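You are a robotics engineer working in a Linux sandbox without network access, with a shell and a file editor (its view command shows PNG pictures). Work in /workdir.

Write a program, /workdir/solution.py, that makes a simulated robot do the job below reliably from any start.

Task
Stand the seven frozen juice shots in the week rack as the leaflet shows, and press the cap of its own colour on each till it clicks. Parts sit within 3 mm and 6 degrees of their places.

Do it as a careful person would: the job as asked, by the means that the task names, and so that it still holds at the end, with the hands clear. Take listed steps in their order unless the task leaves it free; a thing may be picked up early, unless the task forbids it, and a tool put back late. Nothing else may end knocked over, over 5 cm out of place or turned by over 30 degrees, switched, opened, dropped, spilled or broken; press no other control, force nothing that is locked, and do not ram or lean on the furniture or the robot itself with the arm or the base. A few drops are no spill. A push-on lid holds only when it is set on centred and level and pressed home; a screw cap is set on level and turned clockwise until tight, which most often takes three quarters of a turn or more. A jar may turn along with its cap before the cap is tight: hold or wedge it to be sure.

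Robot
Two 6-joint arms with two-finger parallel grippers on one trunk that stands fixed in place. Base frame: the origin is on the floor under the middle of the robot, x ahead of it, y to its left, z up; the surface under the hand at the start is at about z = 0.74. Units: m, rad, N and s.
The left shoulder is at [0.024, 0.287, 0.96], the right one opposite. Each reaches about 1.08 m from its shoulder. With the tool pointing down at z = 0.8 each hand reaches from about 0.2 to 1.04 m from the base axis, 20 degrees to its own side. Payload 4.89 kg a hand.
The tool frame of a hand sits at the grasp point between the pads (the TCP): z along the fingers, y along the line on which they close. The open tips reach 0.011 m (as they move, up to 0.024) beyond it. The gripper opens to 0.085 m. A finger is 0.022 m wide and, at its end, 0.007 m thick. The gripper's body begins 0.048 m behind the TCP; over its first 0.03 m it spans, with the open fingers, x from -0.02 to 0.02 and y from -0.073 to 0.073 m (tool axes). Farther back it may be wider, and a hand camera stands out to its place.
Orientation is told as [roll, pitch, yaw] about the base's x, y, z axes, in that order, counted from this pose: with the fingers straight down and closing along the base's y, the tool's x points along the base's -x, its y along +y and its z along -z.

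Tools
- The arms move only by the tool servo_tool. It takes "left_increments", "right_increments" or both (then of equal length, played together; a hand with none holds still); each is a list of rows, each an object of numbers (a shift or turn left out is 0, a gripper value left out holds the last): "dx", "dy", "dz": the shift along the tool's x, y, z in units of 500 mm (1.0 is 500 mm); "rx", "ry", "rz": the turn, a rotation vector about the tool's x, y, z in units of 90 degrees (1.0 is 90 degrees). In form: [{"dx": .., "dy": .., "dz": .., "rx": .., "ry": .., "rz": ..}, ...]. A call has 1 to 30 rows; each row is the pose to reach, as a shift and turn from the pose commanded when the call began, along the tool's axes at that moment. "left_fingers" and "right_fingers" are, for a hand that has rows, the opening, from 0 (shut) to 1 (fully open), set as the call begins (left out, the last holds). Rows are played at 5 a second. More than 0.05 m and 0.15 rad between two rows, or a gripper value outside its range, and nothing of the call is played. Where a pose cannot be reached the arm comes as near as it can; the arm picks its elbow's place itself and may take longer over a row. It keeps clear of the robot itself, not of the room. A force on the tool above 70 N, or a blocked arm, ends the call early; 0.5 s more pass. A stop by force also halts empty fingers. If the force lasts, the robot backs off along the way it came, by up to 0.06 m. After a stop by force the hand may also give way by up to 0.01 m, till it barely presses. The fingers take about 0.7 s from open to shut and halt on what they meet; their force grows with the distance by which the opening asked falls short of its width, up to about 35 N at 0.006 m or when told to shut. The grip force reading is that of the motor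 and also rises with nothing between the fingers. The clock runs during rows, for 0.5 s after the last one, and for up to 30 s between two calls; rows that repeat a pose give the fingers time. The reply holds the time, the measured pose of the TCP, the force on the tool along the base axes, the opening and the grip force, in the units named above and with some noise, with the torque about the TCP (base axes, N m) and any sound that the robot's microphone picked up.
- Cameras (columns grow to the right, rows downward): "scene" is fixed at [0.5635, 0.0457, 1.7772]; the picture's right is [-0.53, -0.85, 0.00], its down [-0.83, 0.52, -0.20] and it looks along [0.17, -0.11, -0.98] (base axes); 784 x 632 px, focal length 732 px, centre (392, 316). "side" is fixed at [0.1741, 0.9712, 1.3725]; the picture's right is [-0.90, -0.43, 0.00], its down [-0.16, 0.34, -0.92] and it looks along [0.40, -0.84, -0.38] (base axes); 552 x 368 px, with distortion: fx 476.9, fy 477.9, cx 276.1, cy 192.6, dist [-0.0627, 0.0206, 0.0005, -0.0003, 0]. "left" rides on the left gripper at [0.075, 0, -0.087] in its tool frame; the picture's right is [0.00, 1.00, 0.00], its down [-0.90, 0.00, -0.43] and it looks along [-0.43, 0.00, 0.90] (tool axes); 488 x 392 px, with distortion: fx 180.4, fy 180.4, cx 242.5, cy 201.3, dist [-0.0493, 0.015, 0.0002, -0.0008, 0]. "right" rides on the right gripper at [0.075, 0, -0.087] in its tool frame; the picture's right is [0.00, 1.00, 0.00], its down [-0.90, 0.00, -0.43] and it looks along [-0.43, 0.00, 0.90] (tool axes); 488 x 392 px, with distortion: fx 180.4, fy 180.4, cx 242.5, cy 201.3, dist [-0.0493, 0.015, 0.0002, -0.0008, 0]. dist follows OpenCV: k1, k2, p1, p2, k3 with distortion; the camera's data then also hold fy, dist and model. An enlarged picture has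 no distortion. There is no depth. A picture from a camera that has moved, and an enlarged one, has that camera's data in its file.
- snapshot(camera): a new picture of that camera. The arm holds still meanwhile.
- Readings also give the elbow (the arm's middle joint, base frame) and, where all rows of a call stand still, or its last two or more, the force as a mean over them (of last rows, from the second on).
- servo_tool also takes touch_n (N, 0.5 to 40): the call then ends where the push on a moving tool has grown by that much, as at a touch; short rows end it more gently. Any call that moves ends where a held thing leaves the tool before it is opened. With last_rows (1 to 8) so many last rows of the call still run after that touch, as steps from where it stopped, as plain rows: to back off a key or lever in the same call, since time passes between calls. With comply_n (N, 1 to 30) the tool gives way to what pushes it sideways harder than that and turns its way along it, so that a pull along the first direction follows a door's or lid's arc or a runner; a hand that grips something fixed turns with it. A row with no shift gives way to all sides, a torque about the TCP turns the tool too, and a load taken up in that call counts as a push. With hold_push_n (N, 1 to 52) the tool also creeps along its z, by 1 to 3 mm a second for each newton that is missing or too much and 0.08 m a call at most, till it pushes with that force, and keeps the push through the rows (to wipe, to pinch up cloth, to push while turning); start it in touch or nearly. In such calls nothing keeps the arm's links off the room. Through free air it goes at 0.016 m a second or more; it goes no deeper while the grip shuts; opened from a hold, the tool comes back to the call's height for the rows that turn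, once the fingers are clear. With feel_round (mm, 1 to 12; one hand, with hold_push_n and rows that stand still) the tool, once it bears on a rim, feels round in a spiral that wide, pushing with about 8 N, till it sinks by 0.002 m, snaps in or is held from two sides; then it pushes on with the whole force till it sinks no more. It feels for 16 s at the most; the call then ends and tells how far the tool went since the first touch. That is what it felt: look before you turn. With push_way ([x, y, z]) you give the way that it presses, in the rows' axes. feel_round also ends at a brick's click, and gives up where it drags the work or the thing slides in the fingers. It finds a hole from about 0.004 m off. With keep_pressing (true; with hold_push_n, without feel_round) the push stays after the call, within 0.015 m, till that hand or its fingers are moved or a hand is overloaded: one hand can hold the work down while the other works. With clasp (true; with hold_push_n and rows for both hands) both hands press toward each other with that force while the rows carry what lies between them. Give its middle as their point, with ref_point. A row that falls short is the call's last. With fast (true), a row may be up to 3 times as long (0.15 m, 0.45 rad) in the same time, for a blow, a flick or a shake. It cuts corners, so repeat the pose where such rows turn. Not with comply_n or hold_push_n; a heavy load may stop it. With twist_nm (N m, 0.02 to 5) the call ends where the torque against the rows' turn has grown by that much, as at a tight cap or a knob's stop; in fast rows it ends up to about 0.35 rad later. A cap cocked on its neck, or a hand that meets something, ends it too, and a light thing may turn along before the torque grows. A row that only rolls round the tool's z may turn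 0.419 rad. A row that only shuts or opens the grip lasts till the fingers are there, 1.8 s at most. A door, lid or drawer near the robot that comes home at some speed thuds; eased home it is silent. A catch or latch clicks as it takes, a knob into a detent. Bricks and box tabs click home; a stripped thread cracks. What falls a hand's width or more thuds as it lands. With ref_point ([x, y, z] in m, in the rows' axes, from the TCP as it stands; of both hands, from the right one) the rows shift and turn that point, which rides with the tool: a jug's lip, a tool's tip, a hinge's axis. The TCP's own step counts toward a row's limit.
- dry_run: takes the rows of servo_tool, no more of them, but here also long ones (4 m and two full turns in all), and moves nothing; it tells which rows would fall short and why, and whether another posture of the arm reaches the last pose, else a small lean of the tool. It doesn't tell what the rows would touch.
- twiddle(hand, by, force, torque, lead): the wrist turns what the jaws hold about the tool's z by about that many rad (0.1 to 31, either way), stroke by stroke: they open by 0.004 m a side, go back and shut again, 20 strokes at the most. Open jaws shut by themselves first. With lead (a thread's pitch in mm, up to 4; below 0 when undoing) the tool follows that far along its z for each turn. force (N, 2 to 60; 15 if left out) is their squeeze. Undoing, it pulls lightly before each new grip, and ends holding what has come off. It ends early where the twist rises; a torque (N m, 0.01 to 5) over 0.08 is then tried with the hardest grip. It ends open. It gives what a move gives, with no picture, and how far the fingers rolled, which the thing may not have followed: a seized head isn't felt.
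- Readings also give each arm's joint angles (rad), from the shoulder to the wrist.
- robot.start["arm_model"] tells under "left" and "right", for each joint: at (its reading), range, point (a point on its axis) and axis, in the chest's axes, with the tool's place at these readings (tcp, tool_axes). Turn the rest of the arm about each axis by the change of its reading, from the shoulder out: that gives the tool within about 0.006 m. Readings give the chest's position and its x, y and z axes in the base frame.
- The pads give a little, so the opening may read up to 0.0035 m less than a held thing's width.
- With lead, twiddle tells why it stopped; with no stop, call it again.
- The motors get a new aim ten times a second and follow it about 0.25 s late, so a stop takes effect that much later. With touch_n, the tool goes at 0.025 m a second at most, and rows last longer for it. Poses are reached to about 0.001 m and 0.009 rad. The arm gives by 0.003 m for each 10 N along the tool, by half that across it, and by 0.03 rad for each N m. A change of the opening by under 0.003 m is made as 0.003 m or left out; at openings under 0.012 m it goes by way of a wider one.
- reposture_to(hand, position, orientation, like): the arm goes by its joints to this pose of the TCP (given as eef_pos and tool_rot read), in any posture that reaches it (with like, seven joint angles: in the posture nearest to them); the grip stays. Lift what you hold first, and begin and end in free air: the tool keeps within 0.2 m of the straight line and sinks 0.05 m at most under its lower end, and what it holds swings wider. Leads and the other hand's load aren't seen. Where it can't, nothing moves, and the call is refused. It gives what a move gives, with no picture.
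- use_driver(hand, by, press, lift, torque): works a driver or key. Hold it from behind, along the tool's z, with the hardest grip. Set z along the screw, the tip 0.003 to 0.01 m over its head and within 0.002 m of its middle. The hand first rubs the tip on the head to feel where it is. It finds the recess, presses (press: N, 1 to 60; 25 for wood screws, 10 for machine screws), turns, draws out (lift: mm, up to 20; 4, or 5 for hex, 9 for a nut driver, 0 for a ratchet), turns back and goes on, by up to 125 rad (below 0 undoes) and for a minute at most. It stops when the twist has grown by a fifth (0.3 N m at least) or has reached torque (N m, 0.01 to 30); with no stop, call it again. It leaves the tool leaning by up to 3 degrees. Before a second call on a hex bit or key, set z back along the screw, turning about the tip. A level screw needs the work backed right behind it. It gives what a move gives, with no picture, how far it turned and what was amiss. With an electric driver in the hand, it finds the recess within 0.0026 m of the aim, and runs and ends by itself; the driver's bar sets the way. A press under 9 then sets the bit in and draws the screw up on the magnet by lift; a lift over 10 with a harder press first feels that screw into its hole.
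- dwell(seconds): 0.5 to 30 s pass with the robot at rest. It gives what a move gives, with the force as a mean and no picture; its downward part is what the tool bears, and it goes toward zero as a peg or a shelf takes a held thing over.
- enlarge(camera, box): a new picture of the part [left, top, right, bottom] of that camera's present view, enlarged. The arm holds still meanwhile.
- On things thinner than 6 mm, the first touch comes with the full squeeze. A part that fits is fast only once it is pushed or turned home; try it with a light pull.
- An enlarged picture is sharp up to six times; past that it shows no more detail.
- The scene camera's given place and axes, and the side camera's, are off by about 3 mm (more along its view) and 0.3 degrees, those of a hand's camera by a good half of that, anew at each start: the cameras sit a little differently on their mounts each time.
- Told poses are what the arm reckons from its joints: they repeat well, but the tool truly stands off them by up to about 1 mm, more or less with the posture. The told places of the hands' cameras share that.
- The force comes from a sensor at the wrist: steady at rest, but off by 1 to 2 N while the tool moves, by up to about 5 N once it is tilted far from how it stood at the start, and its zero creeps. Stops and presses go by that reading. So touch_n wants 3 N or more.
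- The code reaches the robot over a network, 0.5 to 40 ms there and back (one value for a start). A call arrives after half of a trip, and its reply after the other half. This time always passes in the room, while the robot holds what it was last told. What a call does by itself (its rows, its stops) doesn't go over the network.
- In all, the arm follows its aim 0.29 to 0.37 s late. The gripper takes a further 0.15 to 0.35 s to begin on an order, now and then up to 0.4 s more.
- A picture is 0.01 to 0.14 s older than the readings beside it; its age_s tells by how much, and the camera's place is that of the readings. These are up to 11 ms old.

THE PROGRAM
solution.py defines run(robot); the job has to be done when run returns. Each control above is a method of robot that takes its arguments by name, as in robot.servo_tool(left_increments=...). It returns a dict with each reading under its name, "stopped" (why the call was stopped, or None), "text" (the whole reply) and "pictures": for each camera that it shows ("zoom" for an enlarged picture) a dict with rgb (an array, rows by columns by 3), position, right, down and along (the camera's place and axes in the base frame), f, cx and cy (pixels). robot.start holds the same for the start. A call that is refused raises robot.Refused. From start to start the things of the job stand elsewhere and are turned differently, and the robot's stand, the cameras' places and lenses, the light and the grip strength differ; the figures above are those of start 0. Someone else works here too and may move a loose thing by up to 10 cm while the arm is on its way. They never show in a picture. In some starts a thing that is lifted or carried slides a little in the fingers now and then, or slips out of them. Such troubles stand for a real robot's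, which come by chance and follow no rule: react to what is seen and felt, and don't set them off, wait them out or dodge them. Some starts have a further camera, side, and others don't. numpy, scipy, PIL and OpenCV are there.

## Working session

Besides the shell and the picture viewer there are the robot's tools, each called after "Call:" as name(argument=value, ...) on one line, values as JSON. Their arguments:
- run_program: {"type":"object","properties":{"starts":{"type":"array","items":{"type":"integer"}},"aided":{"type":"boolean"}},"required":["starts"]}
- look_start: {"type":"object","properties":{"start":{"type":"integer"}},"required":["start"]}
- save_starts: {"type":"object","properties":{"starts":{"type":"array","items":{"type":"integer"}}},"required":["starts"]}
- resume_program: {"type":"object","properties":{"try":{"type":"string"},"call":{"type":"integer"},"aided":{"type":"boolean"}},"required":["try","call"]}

Start 0 reads:
clock: 0.0
left_eef_pos: [0.5393, 0.1534, 1.0513]
left_tool_rot: [0.0, -0.002, 0.0]
left_wrist_force: [0.0, 0.0, 0.0]
left_torque: [0.0, 0.0, 0.0]
left_grip_width: 0.0852
left_grasp_force: 0.0
left_joint angles: [0.262, 0.117, 0.0, 1.682, 1.801, 1.571, 0.262]
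left_elbow: [0.106, 0.4, 1.3819]
right_eef_pos: [0.5609, -0.2354, 1.0508]
right_tool_rot: [0.0, 0.0, 0.0]
right_wrist_force: [0.0, 0.0, 0.0]
right_torque: [0.0, 0.0, 0.0]
right_grip_width: 0.0852
right_grasp_force: 0.0
right_joint angles: [0.099, 0.084, 0.0, 1.721, 1.805, 1.571, 0.099]
right_elbow: [0.0941, -0.4101, 1.3841]
chest position: [-0.0001, -0.0001, 0.9599]
chest axes: [[1.0, 0.0, 0.0], [0.0, 1.0, 0.0], [0.0, 0.0, 1.0]]
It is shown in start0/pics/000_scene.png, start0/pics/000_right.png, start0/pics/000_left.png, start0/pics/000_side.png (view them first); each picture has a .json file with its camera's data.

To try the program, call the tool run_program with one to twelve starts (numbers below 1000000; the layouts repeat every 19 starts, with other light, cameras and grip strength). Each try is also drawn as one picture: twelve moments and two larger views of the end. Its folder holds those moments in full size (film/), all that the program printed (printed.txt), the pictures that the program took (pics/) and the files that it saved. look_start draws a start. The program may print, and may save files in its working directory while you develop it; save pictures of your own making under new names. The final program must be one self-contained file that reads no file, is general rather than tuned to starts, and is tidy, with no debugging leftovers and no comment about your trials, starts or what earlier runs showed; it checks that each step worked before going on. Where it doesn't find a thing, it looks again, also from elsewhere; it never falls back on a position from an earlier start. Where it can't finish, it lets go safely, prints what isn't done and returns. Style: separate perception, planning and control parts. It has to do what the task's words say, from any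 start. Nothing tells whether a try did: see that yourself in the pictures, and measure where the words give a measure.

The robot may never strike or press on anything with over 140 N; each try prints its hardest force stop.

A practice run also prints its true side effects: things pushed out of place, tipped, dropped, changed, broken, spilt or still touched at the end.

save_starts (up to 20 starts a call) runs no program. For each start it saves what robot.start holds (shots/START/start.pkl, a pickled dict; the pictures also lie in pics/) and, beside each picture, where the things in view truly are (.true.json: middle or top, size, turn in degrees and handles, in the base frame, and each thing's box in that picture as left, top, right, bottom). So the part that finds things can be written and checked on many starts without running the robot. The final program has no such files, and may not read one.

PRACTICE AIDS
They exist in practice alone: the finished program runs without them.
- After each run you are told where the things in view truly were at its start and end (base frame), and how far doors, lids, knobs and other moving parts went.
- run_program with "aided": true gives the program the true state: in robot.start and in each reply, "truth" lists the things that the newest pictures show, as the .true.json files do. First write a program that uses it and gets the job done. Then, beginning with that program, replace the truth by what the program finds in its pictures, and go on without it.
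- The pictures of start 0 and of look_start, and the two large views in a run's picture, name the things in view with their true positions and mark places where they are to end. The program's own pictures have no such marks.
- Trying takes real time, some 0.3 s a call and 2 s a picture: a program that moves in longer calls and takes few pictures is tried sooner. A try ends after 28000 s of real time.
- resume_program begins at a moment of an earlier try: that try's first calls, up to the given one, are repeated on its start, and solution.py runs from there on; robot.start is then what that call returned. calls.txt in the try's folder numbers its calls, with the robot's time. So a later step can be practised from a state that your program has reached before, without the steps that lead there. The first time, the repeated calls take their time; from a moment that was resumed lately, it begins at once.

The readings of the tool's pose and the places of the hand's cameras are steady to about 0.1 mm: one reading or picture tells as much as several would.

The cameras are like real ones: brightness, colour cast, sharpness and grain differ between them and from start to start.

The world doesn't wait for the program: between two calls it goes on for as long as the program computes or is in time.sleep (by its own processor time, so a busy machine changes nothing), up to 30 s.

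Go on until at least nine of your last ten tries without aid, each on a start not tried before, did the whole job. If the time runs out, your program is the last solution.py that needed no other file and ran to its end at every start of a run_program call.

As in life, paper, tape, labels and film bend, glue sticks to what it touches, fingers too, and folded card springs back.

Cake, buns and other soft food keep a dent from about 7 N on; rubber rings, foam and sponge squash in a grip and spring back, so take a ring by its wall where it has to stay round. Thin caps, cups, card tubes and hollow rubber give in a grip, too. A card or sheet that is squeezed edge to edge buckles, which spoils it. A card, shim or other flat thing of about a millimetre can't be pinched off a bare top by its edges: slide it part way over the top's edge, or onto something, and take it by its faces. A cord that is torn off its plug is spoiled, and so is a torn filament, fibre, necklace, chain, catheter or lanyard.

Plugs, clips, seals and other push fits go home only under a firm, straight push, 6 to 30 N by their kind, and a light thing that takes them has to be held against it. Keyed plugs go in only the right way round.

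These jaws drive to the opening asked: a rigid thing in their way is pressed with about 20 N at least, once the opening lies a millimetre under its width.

```bash
cd /workdir; ls -laR . | head -50; cat start0/pics/*.json; nproc; free -g; python3 -c "import cv2, scipy, numpy; print(cv2.__version__, scipy.__version__, numpy.__version__)"
```

```text
.:
total 16
drwxr-xr-x  4 agent agent 4096 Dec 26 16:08 .
drwxr-xr-x 22 root  root  4096 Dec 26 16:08 ..
drwxr-xr-x  2 agent agent 4096 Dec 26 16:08 pics
drwxr-xr-x  3 agent agent 4096 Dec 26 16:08 start0

./pics:
total 8
drwxr-xr-x 2 agent agent 4096 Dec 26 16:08 .
drwxr-xr-x 4 agent agent 4096 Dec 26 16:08 ..

./start0:
total 12
drwxr-xr-x 3 agent agent 4096 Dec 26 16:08 .
drwxr-xr-x 4 agent agent 4096 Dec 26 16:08 ..
drwxr-xr-x 2 agent agent 4096 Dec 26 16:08 pics

./start0/pics:
total 1464
drwxr-xr-x 2 agent agent   4096 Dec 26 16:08 .
drwxr-xr-x 3 agent agent   4096 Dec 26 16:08 ..
-rw-r--r-- 1 agent agent    273 Jan  1  1970 000_left.json
-rw-r--r-- 1 agent agent 285514 Jan  1  1970 000_left.png
-rw-r--r-- 1 agent agent    272 Jan  1  1970 000_right.json
-rw-r--r-- 1 agent agent 253887 Jan  1  1970 000_right.png
-rw-r--r-- 1 agent agent    197 Jan  1  1970 000_scene.json
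-rw-r--r-- 1 agent agent 642519 Jan  1  1970 000_scene.png
-rw-r--r-- 1 agent agent    276 Jan  1  1970 000_side.json
-rw-r--r-- 1 agent agent 289556 Jan  1  1970 000_side.png
{"position": [0.4641, 0.1523, 1.1386], "right": [0.0005, 1.0, 0.0024], "down": [0.9016, -0.0015, 0.4324], "along": [0.4324, 0.0018, -0.9016], "f": 180.4, "cx": 242.5, "cy": 201.3, "fy": 180.4, "dist": [-0.0493, 0.015, 0.0002, -0.0008, 0], "model": "radial", "age_s": 0.087}{"position": [0.4861, -0.2352, 1.1378], "right": [0.0009, 1.0, 0.0027], "down": [0.9023, -0.002, 0.4312], "along": [0.4312, 0.002, -0.9023], "f": 180.4, "cx": 242.5, "cy": 201.3, "fy": 180.4, "dist": [-0.0493, 0.015, 0.0002, -0.0008, 0], "model": "radial", "age_s": 0.078}{"position": [0.5635, 0.0457, 1.7772], "right": [-0.5315, -0.847, 0.0], "down": [-0.8293, 0.5204, -0.2038], "along": [0.1726, -0.1083, -0.979], "f": 731.5, "cx": 392.0, "cy": 316.0, "age_s": 0.098}{"position": [0.1741, 0.9712, 1.3725], "right": [-0.9041, -0.4272, 0.0], "down": [-0.1627, 0.3444, -0.9246], "along": [0.395, -0.836, -0.3809], "f": 476.9, "cx": 276.1, "cy": 192.6, "fy": 477.9, "dist": [-0.0627, 0.0206, 0.0005, -0.0003, 0], "model": "radial", "age_s": 0.085}2
               total        used        free      shared  buff/cache   available
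Mem:               3           0           3           0           0           3
Swap:              0           0           0
4.12.0 1.16.1 2.3.5
```

View /workdir/start0/pics/000_scene.png

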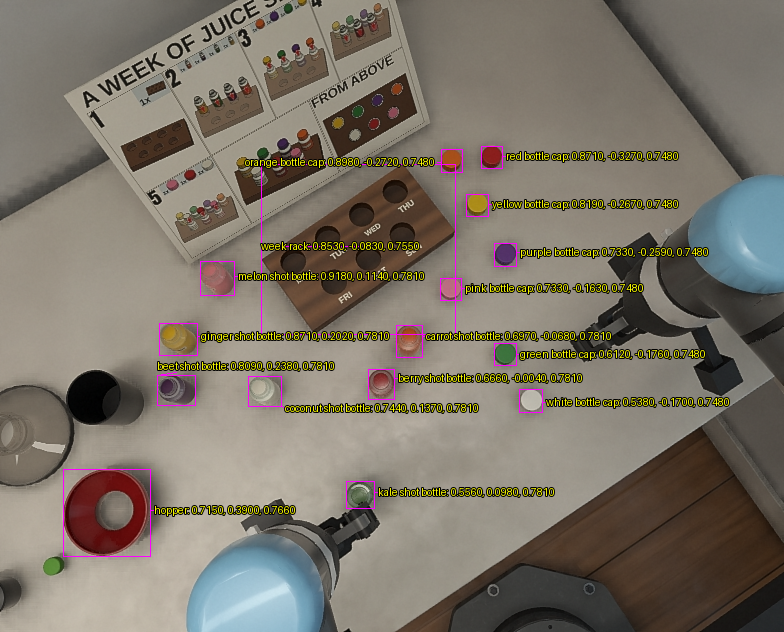

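View /workdir/start0/pics/000_right.png

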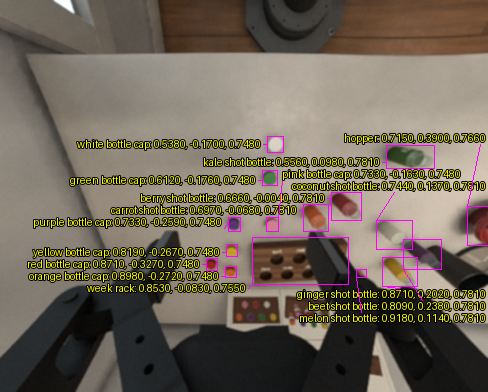

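View /workdir/start0/pics/000_left.png

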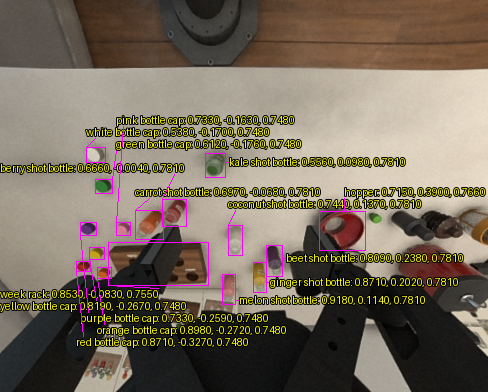

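View /workdir/start0/pics/000_side.png

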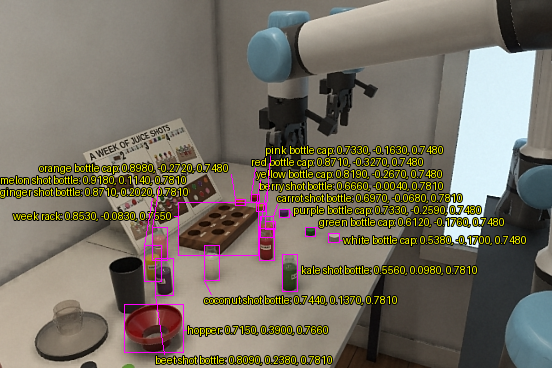

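Call:
save_starts(starts=[0,1,2,3,4,5,6,7,8,9,10,11,12,13,14,15,16,17,18])

```text
shots/0: start.pkl, pics/000_scene.true.json, pics/000_right.true.json, pics/000_left.true.json, pics/000_side.true.json
shots/1: start.pkl, pics/000_scene.true.json, pics/000_right.true.json, pics/000_left.true.json, pics/000_side.true.json
shots/2: start.pkl, pics/000_scene.true.json, pics/000_right.true.json, pics/000_left.true.json, pics/000_side.true.json
shots/3: start.pkl, pics/000_scene.true.json, pics/000_right.true.json, pics/000_left.true.json, pics/000_side.true.json
shots/4: start.pkl, pics/000_scene.true.json, pics/000_right.true.json, pics/000_left.true.json, pics/000_side.true.json
shots/5: start.pkl, pics/000_scene.true.json, pics/000_right.true.json, pics/000_left.true.json, pics/000_side.true.json
shots/6: start.pkl, pics/000_scene.true.json, pics/000_right.true.json, pics/000_left.true.json, pics/000_side.true.json
shots/7: start.pkl, pics/000_scene.true.json, pics/000_right.true.json, pics/000_left.true.json, pics/000_side.true.json
shots/8: start.pkl, pics/000_scene.true.json, pics/000_right.true.json, pics/000_left.true.json, pics/000_side.true.json
shots/9: start.pkl, pics/000_scene.true.json, pics/000_right.true.json, pics/000_left.true.json, pics/000_side.true.json
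shots/10: start.pkl, pics/000_scene.true.json, pics/000_right.true.json, pics/000_left.true.json, pics/000_side.true.json
shots/11: start.pkl, pics/000_scene.true.json, pics/000_right.true.json, pics/000_left.true.json, pics/000_side.true.json
shots/12: start.pkl, pics/000_scene.true.json, pics/000_right.true.json, pics/000_left.true.json, pics/000_side.true.json
shots/13: start.pkl, pics/000_scene.true.json, pics/000_right.true.json, pics/000_left.true.json, pics/000_side.true.json
shots/14: start.pkl, pics/000_scene.true.json, pics/000_right.true.json, pics/000_left.true.json, pics/000_side.true.json
shots/15: start.pkl, pics/000_scene.true.json, pics/000_right.true.json, pics/000_left.true.json, pics/000_side.true.json
shots/16: start.pkl, pics/000_scene.true.json, pics/000_right.true.json, pics/000_left.true.json, pics/000_side.true.json
shots/17: start.pkl, pics/000_scene.true.json, pics/000_right.true.json, pics/000_left.true.json, pics/000_side.true.json
shots/18: start.pkl, pics/000_scene.true.json, pics/000_right.true.json, pics/000_left.true.json, pics/000_side.true.json
```

```bash
cd /workdir; ls shots/0 shots/0/pics; cat shots/0/pics/000_scene.true.json; python3 -c "
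import pickle
s=pickle.load(open('shots/0/start.pkl','rb'))
for k,v in s.items():
    if k=='pictures':
        for c,p in v.items(): print(c,{a:(b if a!='rgb' else b.shape) for a,b in p.items()})
    else: print(k,v)
"
```

```text
shots/0:
pics
start.pkl

shots/0/pics:
000_left.json
000_left.png
000_left.true.json
000_right.json
000_right.png
000_right.true.json
000_scene.json
000_scene.png
000_scene.true.json
000_side.json
000_side.png
000_side.true.json
{"time_s": 0.0, "things": [{"name": "week rack", "centre": [0.853, -0.083, 0.755], "size": [0.25, 0.128, 0.03], "yaw": -86.0, "tilt": 0, "foot_top_z": [0.74, 0.77], "box": [261, 164, 455, 334]}, {"name": "ginger shot bottle", "centre": [0.871, 0.202, 0.781], "size": [0.035, 0.035, 0.082], "yaw": -126.0, "tilt": 0, "foot_top_z": [0.74, 0.822], "box": [159, 323, 197, 355]}, {"name": "kale shot bottle", "centre": [0.556, 0.098, 0.781], "size": [0.035, 0.035, 0.082], "yaw": -90.0, "tilt": 0, "foot_top_z": [0.74, 0.822], "box": [346, 481, 374, 508]}, {"name": "beet shot bottle", "centre": [0.809, 0.238, 0.781], "size": [0.035, 0.035, 0.082], "yaw": 179.0, "tilt": 0, "foot_top_z": [0.74, 0.822], "box": [157, 375, 195, 405]}, {"name": "carrot shot bottle", "centre": [0.697, -0.068, 0.781], "size": [0.035, 0.035, 0.082], "yaw": 145.0, "tilt": 0, "foot_top_z": [0.74, 0.822], "box": [396, 325, 422, 357]}, {"name": "coconut shot bottle", "centre": [0.744, 0.137, 0.781], "size": [0.035, 0.035, 0.082], "yaw": 68.0, "tilt": 0, "foot_top_z": [0.74, 0.822], "box": [248, 376, 281, 406]}, {"name": "berry shot bottle", "centre": [0.666, -0.004, 0.781], "size": [0.035, 0.035, 0.082], "yaw": -162.0, "tilt": 0, "foot_top_z": [0.74, 0.822], "box": [368, 369, 394, 399]}, {"name": "melon shot bottle", "centre": [0.918, 0.114, 0.781], "size":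 [0.035, 0.035, 0.082], "yaw": -171.0, "tilt": 0, "foot_top_z": [0.74, 0.822], "box": [200, 261, 234, 295]}, {"name": "yellow bottle cap", "centre": [0.819, -0.267, 0.748], "size": [0.03, 0.03, 0.016], "yaw": 35.0, "tilt": 0, "foot_top_z": [0.74, 0.756], "box": [466, 194, 488, 216]}, {"name": "green bottle cap", "centre": [0.612, -0.176, 0.748], "size": [0.03, 0.03, 0.016], "yaw": 57.0, "tilt": 0, "foot_top_z": [0.74, 0.756], "box": [494, 343, 516, 365]}, {"name": "purple bottle cap", "centre": [0.733, -0.259, 0.748], "size": [0.03, 0.03, 0.016], "yaw": -4.0, "tilt": 0, "foot_top_z": [0.74, 0.756], "box": [494, 243, 516, 266]}, {"name": "orange bottle cap", "centre": [0.898, -0.272, 0.748], "size": [0.03, 0.03, 0.016], "yaw": -6.0, "tilt": 0, "foot_top_z": [0.74, 0.756], "box": [441, 149, 462, 172]}, {"name": "white bottle cap", "centre": [0.538, -0.17, 0.748], "size": [0.03, 0.03, 0.016], "yaw": 129.0, "tilt": 0, "foot_top_z": [0.74, 0.756], "box": [519, 389, 542, 412]}, {"name": "red bottle cap", "centre": [0.871, -0.327, 0.748], "size": [0.03, 0.03, 0.016], "yaw": -95.0, "tilt": 0, "foot_top_z": [0.74, 0.756], "box": [481, 146, 502, 168]}, {"name": "pink bottle cap", "centre": [0.733, -0.163, 0.748], "size": [0.03, 0.03, 0.016], "yaw": -74.0, "tilt": 0, "foot_top_z": [0.74, 0.756], "box": [440, 278, 461, 300]}, {"name": "hopper", "centre": [0.715, 0.39, 0.766], "size": [0.11, 0.11, 0.052], "yaw": -90.0, "tilt": 0, "foot_top_z": [0.74, 0.792], "box": [63, 469, 150, 556]}]}stopped None
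text clock: 0.0
left_eef_pos: [0.5393, 0.1534, 1.0513]
left_tool_rot: [0.0, -0.002, 0.0]
left_wrist_force: [0.0, 0.0, 0.0]
left_torque: [0.0, 0.0, 0.0]
left_grip_width: 0.0852
left_grasp_force: 0.0
left_joint angles: [0.262, 0.117, 0.0, 1.682, 1.801, 1.571, 0.262]
left_elbow: [0.106, 0.4, 1.3819]
right_eef_pos: [0.5609, -0.2354, 1.0508]
right_tool_rot: [0.0, 0.0, 0.0]
right_wrist_force: [0.0, 0.0, 0.0]
right_torque: [0.0, 0.0, 0.0]
right_grip_width: 0.0852
right_grasp_force: 0.0
right_joint angles: [0.099, 0.084, 0.0, 1.721, 1.805, 1.571, 0.099]
right_elbow: [0.0941, -0.4101, 1.3841]
chest position: [-0.0001, -0.0001, 0.9599]
chest axes: [[1.0, 0.0, 0.0], [0.0, 1.0, 0.0], [0.0, 0.0, 1.0]]
clock 0.0
left_eef_pos [0.5393, 0.1534, 1.0513]
left_tool_rot [0.0, -0.002, 0.0]
left_wrist_force [0.0, 0.0, 0.0]
left_torque [0.0, 0.0, 0.0]
left_grip_width 0.0852
left_grasp_force 0.0
left_joint angles [0.262, 0.117, 0.0, 1.682, 1.801, 1.571, 0.262]
left_elbow [0.106, 0.4, 1.3819]
right_eef_pos [0.5609, -0.2354, 1.0508]
right_tool_rot [0.0, 0.0, 0.0]
right_wrist_force [0.0, 0.0, 0.0]
right_torque [0.0, 0.0, 0.0]
right_grip_width 0.0852
right_grasp_force 0.0
right_joint angles [0.099, 0.084, 0.0, 1.721, 1.805, 1.571, 0.099]
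right_elbow [0.0941, -0.4101, 1.3841]
chest position [-0.0001, -0.0001, 0.9599]
chest axes [[1.0, 0.0, 0.0], [0.0, 1.0, 0.0], [0.0, 0.0, 1.0]]
scene {'position': array([0.5635, 0.0457, 1.7772]), 'right': array([-0.5315, -0.847 ,  0.    ]), 'down': array([-0.8293,  0.5204, -0.2038]), 'along': array([ 0.1726, -0.1083, -0.979 ]), 'f': 731.5, 'cx': 392.0, 'cy': 316.0, 'age_s': 0.098, 'rgb': (632, 784, 3)}
right {'position': array([ 0.4861, -0.2352,  1.1378]), 'right': array([9.0e-04, 1.0e+00, 2.7e-03]), 'down': array([ 0.9023, -0.002 ,  0.4312]), 'along': array([ 0.4312,  0.002 , -0.9023]), 'f': 180.4, 'cx': 242.5, 'cy': 201.3, 'fy': 180.4, 'dist': array([-0.0493,  0.015 ,  0.0002, -0.0008,  0.    ]), 'model': 'radial', 'age_s': 0.078, 'rgb': (392, 488, 3)}
left {'position': array([0.4641, 0.1523, 1.1386]), 'right': array([5.0e-04, 1.0e+00, 2.4e-03]), 'down': array([ 0.9016, -0.0015,  0.4324]), 'along': array([ 0.4324,  0.0018, -0.9016]), 'f': 180.4, 'cx': 242.5, 'cy': 201.3, 'fy': 180.4, 'dist': array([-0.0493,  0.015 ,  0.0002, -0.0008,  0.    ]), 'model': 'radial', 'age_s': 0.087, 'rgb': (392, 488, 3)}
side {'position': array([0.1741, 0.9712, 1.3725]), 'right': array([-0.9041, -0.4272,  0.    ]), 'down': array([-0.1627,  0.3444, -0.9246]), 'along': array([ 0.395 , -0.836 , -0.3809]), 'f': 476.9, 'cx': 276.1, 'cy': 192.6, 'fy': 477.9, 'dist': array([-0.0627,  0.0206,  0.0005, -0.0003,  0.    ]), 'model': 'radial', 'age_s': 0.085, 'rgb': (368, 552, 3)}
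arm_model {'left': {'at': [0.26093, 0.11676, 0.0, 1.68302, 1.8017, 1.57097, 0.26128], 'range': [[-2.96706, 2.96706], [-1.65806, 1.95477], [0.0, 0.0], [0.03491, 2.86234], [-1.15192, 4.76475], [-2.96706, 2.96706], [-3.05433, 3.05433]], 'point': [[0.06, 0.42, 0.0], [0.0244, 0.2867, 0.0], [0.0244, 0.2867, 0.0], [0.106, 0.4005, 0.4221], [0.4749, 0.302, 0.3331], [0.4421, 0.1793, 0.3331], [0.5389, 0.1534, 0.2333]], 'axis': [[0.0, 0.0, -1.0], [0.258, 0.9662, 0.0], [0.0, 0.0, 0.0], [0.258, 0.9662, 0.0], [-0.258, -0.9662, 0.0], [0.9661, -0.258, 0.0018], [-0.0018, 0.0003, 1.0]], 'slides': [False, False, False, False, False, False, False], 'tcp': [0.5392, 0.1534, 0.0913], 'tool_axes': [[-1.0, -0.0003, -0.0018], [-0.0003, 1.0, -0.0003], [0.0018, -0.0003, -1.0]]}, 'right': {'at': [0.09913, 0.08308, 0.0, 1.72107, 1.8045, 1.57062, 0.09913], 'range': [[-2.96706, 2.96706], [-1.65806, 1.95477], [0.0, 0.0], [0.03491, 2.86234], [-1.15192, 4.76475], [-2.96706, 2.96706], [-3.05433, 3.05433]], 'point': [[0.06, -0.42, 0.0], [0.0464, -0.2827, 0.0], [0.0464, -0.2827, 0.0], [0.0944, -0.4095, 0.4235], [0.4739, -0.3718, 0.3329], [0.4613, -0.2454, 0.3329], [0.5609, -0.2355, 0.233]], 'axis': [[0.0, 0.0, 1.0], [-0.0989, 0.9951, 0.0], [0.0, 0.0, 0.0], [-0.0989, 0.9951, 0.0], [0.0989, -0.9951, 0.0], [-0.9951, -0.0989, -0.0005], [0.0004, 0.0002, -1.0]], 'slides': [False, False, False, False, False, False, False], 'tcp': [0.561, -0.2355, 0.0909], 'tool_axes': [[-1.0, 0.0001, -0.0004], [0.0001, 1.0, 0.0002], [0.0004, 0.0002, -1.0]]}}
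```

View /workdir/shots/0/pics/000_scene.png

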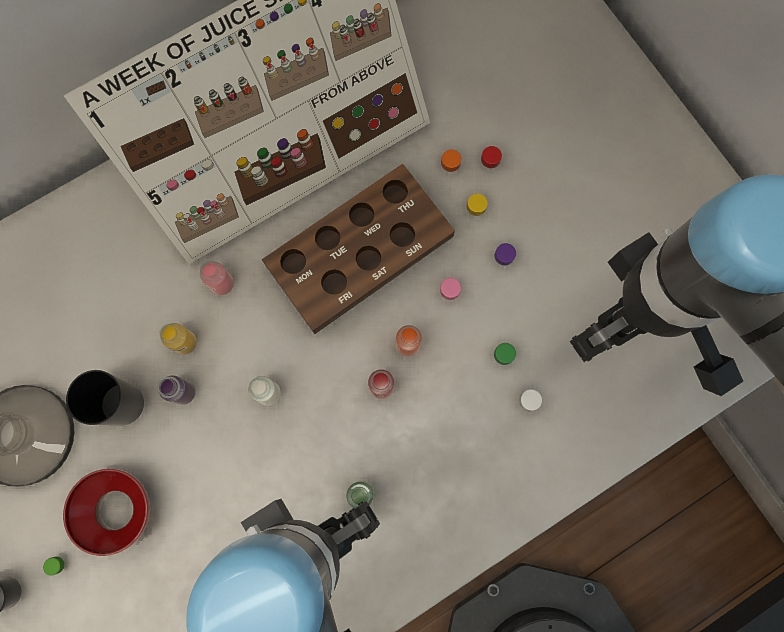

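```bash
cd /workdir; mkdir -p v; python3 -c "
import cv2,numpy as np
for k,r in enumerate([range(1,5),range(5,9),range(9,13),range(13,17),[17,18,0,0]]):
    ims=[cv2.imread(f'shots/{i}/pics/000_scene.png') for i in r]
    print([i.shape for i in ims])
    ims=[cv2.resize(i,(784,632)) for i in ims]
    for i,im in zip(r,ims): cv2.putText(im,str(i),(10,30),0,1,(0,0,255),2)
    cv2.imwrite(f'v/m{k}.png',np.vstack([np.hstack(ims[:2]),np.hstack(ims[2:])]))
"; for i in $(seq 0 18); do echo $i $(ls shots/$i/pics/*.png | wc -l) $(cat shots/$i/pics/000_scene.json); done
```

```text
[(632, 784, 3), (632, 784, 3), (632, 784, 3), (632, 784, 3)]
[(632, 784, 3), (632, 784, 3), (632, 784, 3), (632, 784, 3)]
[(632, 784, 3), (632, 784, 3), (632, 784, 3), (632, 784, 3)]
[(632, 784, 3), (632, 784, 3), (632, 784, 3), (632, 784, 3)]
[(632, 784, 3), (632, 784, 3), (632, 784, 3), (632, 784, 3)]
0 4 {"position": [0.5635, 0.0457, 1.7772], "right": [-0.5315, -0.847, 0.0], "down": [-0.8293, 0.5204, -0.2038], "along": [0.1726, -0.1083, -0.979], "f": 731.5, "cx": 392.0, "cy": 316.0, "age_s": 0.098}
1 4 {"position": [0.5114, 0.0297, 1.7621], "right": [0.3732, -0.9277, 0.0], "down": [-0.9134, -0.3674, -0.1751], "along": [0.1625, 0.0654, -0.9845], "f": 546.9, "cx": 392.0, "cy": 316.0, "age_s": 0.129}
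2 4 {"position": [0.4987, 0.0845, 1.8003], "right": [-0.1758, -0.9844, 0.0], "down": [-0.974, 0.1739, -0.145], "along": [0.1427, -0.0255, -0.9894], "f": 673.6, "cx": 392.0, "cy": 316.0, "age_s": 0.035}
3 4 {"position": [0.521, -0.0648, 1.8102], "right": [0.0007, -1.0, 0.0], "down": [-0.992, -0.0007, -0.1266], "along": [0.1266, 0.0001, -0.992], "f": 609.1, "cx": 392.0, "cy": 316.0, "age_s": 0.053}
4 4 {"position": [0.3122, -0.0858, 1.7727], "right": [0.2696, -0.963, 0.0], "down": [-0.9007, -0.2522, -0.3538], "along": [0.3407, 0.0954, -0.9353], "f": 737.5, "cx": 392.0, "cy": 316.0, "age_s": 0.063}
5 4 {"position": [0.4188, -0.0247, 1.823], "right": [-0.1592, -0.9872, 0.0], "down": [-0.9647, 0.1556, -0.2125], "along": [0.2098, -0.0338, -0.9772], "f": 695.1, "cx": 392.0, "cy": 316.0, "age_s": 0.133}
6 4 {"position": [0.5948, -0.2329, 1.7696], "right": [0.8192, -0.5736, 0.0], "down": [-0.55, -0.7856, -0.2834], "along": [0.1625, 0.2321, -0.959], "f": 718.5, "cx": 392.0, "cy": 316.0, "age_s": 0.031}
7 4 {"position": [0.3941, -0.1403, 1.7133], "right": [0.3729, -0.9279, 0.0], "down": [-0.8691, -0.3493, -0.3503], "along": [0.3251, 0.1307, -0.9366], "f": 868.2, "cx": 392.0, "cy": 316.0, "age_s": 0.083}
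8 4 {"position": [0.2609, -0.0955, 1.7873], "right": [0.1544, -0.988, 0.0], "down": [-0.9303, -0.1453, -0.3368], "along": [0.3328, 0.052, -0.9416], "f": 729.1, "cx": 392.0, "cy": 316.0, "age_s": 0.074}
9 4 {"position": [0.3835, -0.043, 1.7993], "right": [0.2767, -0.961, 0.0], "down": [-0.9206, -0.2651, -0.2867], "along": [0.2755, 0.0793, -0.958], "f": 752.7, "cx": 392.0, "cy": 316.0, "age_s": 0.022}
10 4 {"position": [0.3381, -0.1872, 1.7044], "right": [0.2278, -0.9737, 0.0], "down": [-0.9007, -0.2107, -0.38], "along": [0.37, 0.0866, -0.925], "f": 822.3, "cx": 392.0, "cy": 316.0, "age_s": 0.095}
11 4 {"position": [0.6503, -0.1225, 1.8183], "right": [0.978, -0.2084, 0.0], "down": [-0.2044, -0.9592, -0.1952], "along": [0.0407, 0.1909, -0.9808], "f": 719.8, "cx": 392.0, "cy": 316.0, "age_s": 0.014}
12 4 {"position": [0.552, -0.3352, 1.7506], "right": [0.9465, -0.3228, 0.0], "down": [-0.2968, -0.8702, -0.3934], "along": [0.127, 0.3723, -0.9194], "f": 718.3, "cx": 392.0, "cy": 316.0, "age_s": 0.044}
13 4 {"position": [0.3563, -0.0296, 1.742], "right": [0.0004, -1.0, 0.0], "down": [-0.9481, -0.0004, -0.3178], "along": [0.3178, 0.0001, -0.9481], "f": 725.9, "cx": 392.0, "cy": 316.0, "age_s": 0.104}
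14 4 {"position": [0.4394, 0.1568, 1.7842], "right": [-0.8032, -0.5957, 0.0], "down": [-0.5875, 0.7922, -0.1653], "along": [0.0985, -0.1328, -0.9862], "f": 572.6, "cx": 392.0, "cy": 316.0, "age_s": 0.074}
15 4 {"position": [0.3749, -0.13, 1.843], "right": [0.2218, -0.9751, 0.0], "down": [-0.9566, -0.2177, -0.1937], "along": [0.1888, 0.043, -0.9811], "f": 540.8, "cx": 392.0, "cy": 316.0, "age_s": 0.134}
16 4 {"position": [0.4329, -0.0382, 1.7324], "right": [0.0646, -0.9979, 0.0], "down": [-0.9461, -0.0612, -0.3179], "along": [0.3173, 0.0205, -0.9481], "f": 705.2, "cx": 392.0, "cy": 316.0, "age_s": 0.027}
17 4 {"position": [0.3263, 0.0654, 2.1114], "right": [-0.1053, -0.9944, 0.0], "down": [-0.9606, 0.1017, -0.2586], "along": [0.2572, -0.0272, -0.966], "f": 868.2, "cx": 392.0, "cy": 316.0, "age_s": 0.037}
18 4 {"position": [0.4452, 0.0092, 1.7294], "right": [-0.0412, -0.9991, 0.0], "down": [-0.9547, 0.0394, -0.2951], "along": [0.2948, -0.0122, -0.9555], "f": 754.0, "cx": 392.0, "cy": 316.0, "age_s": 0.015}
```

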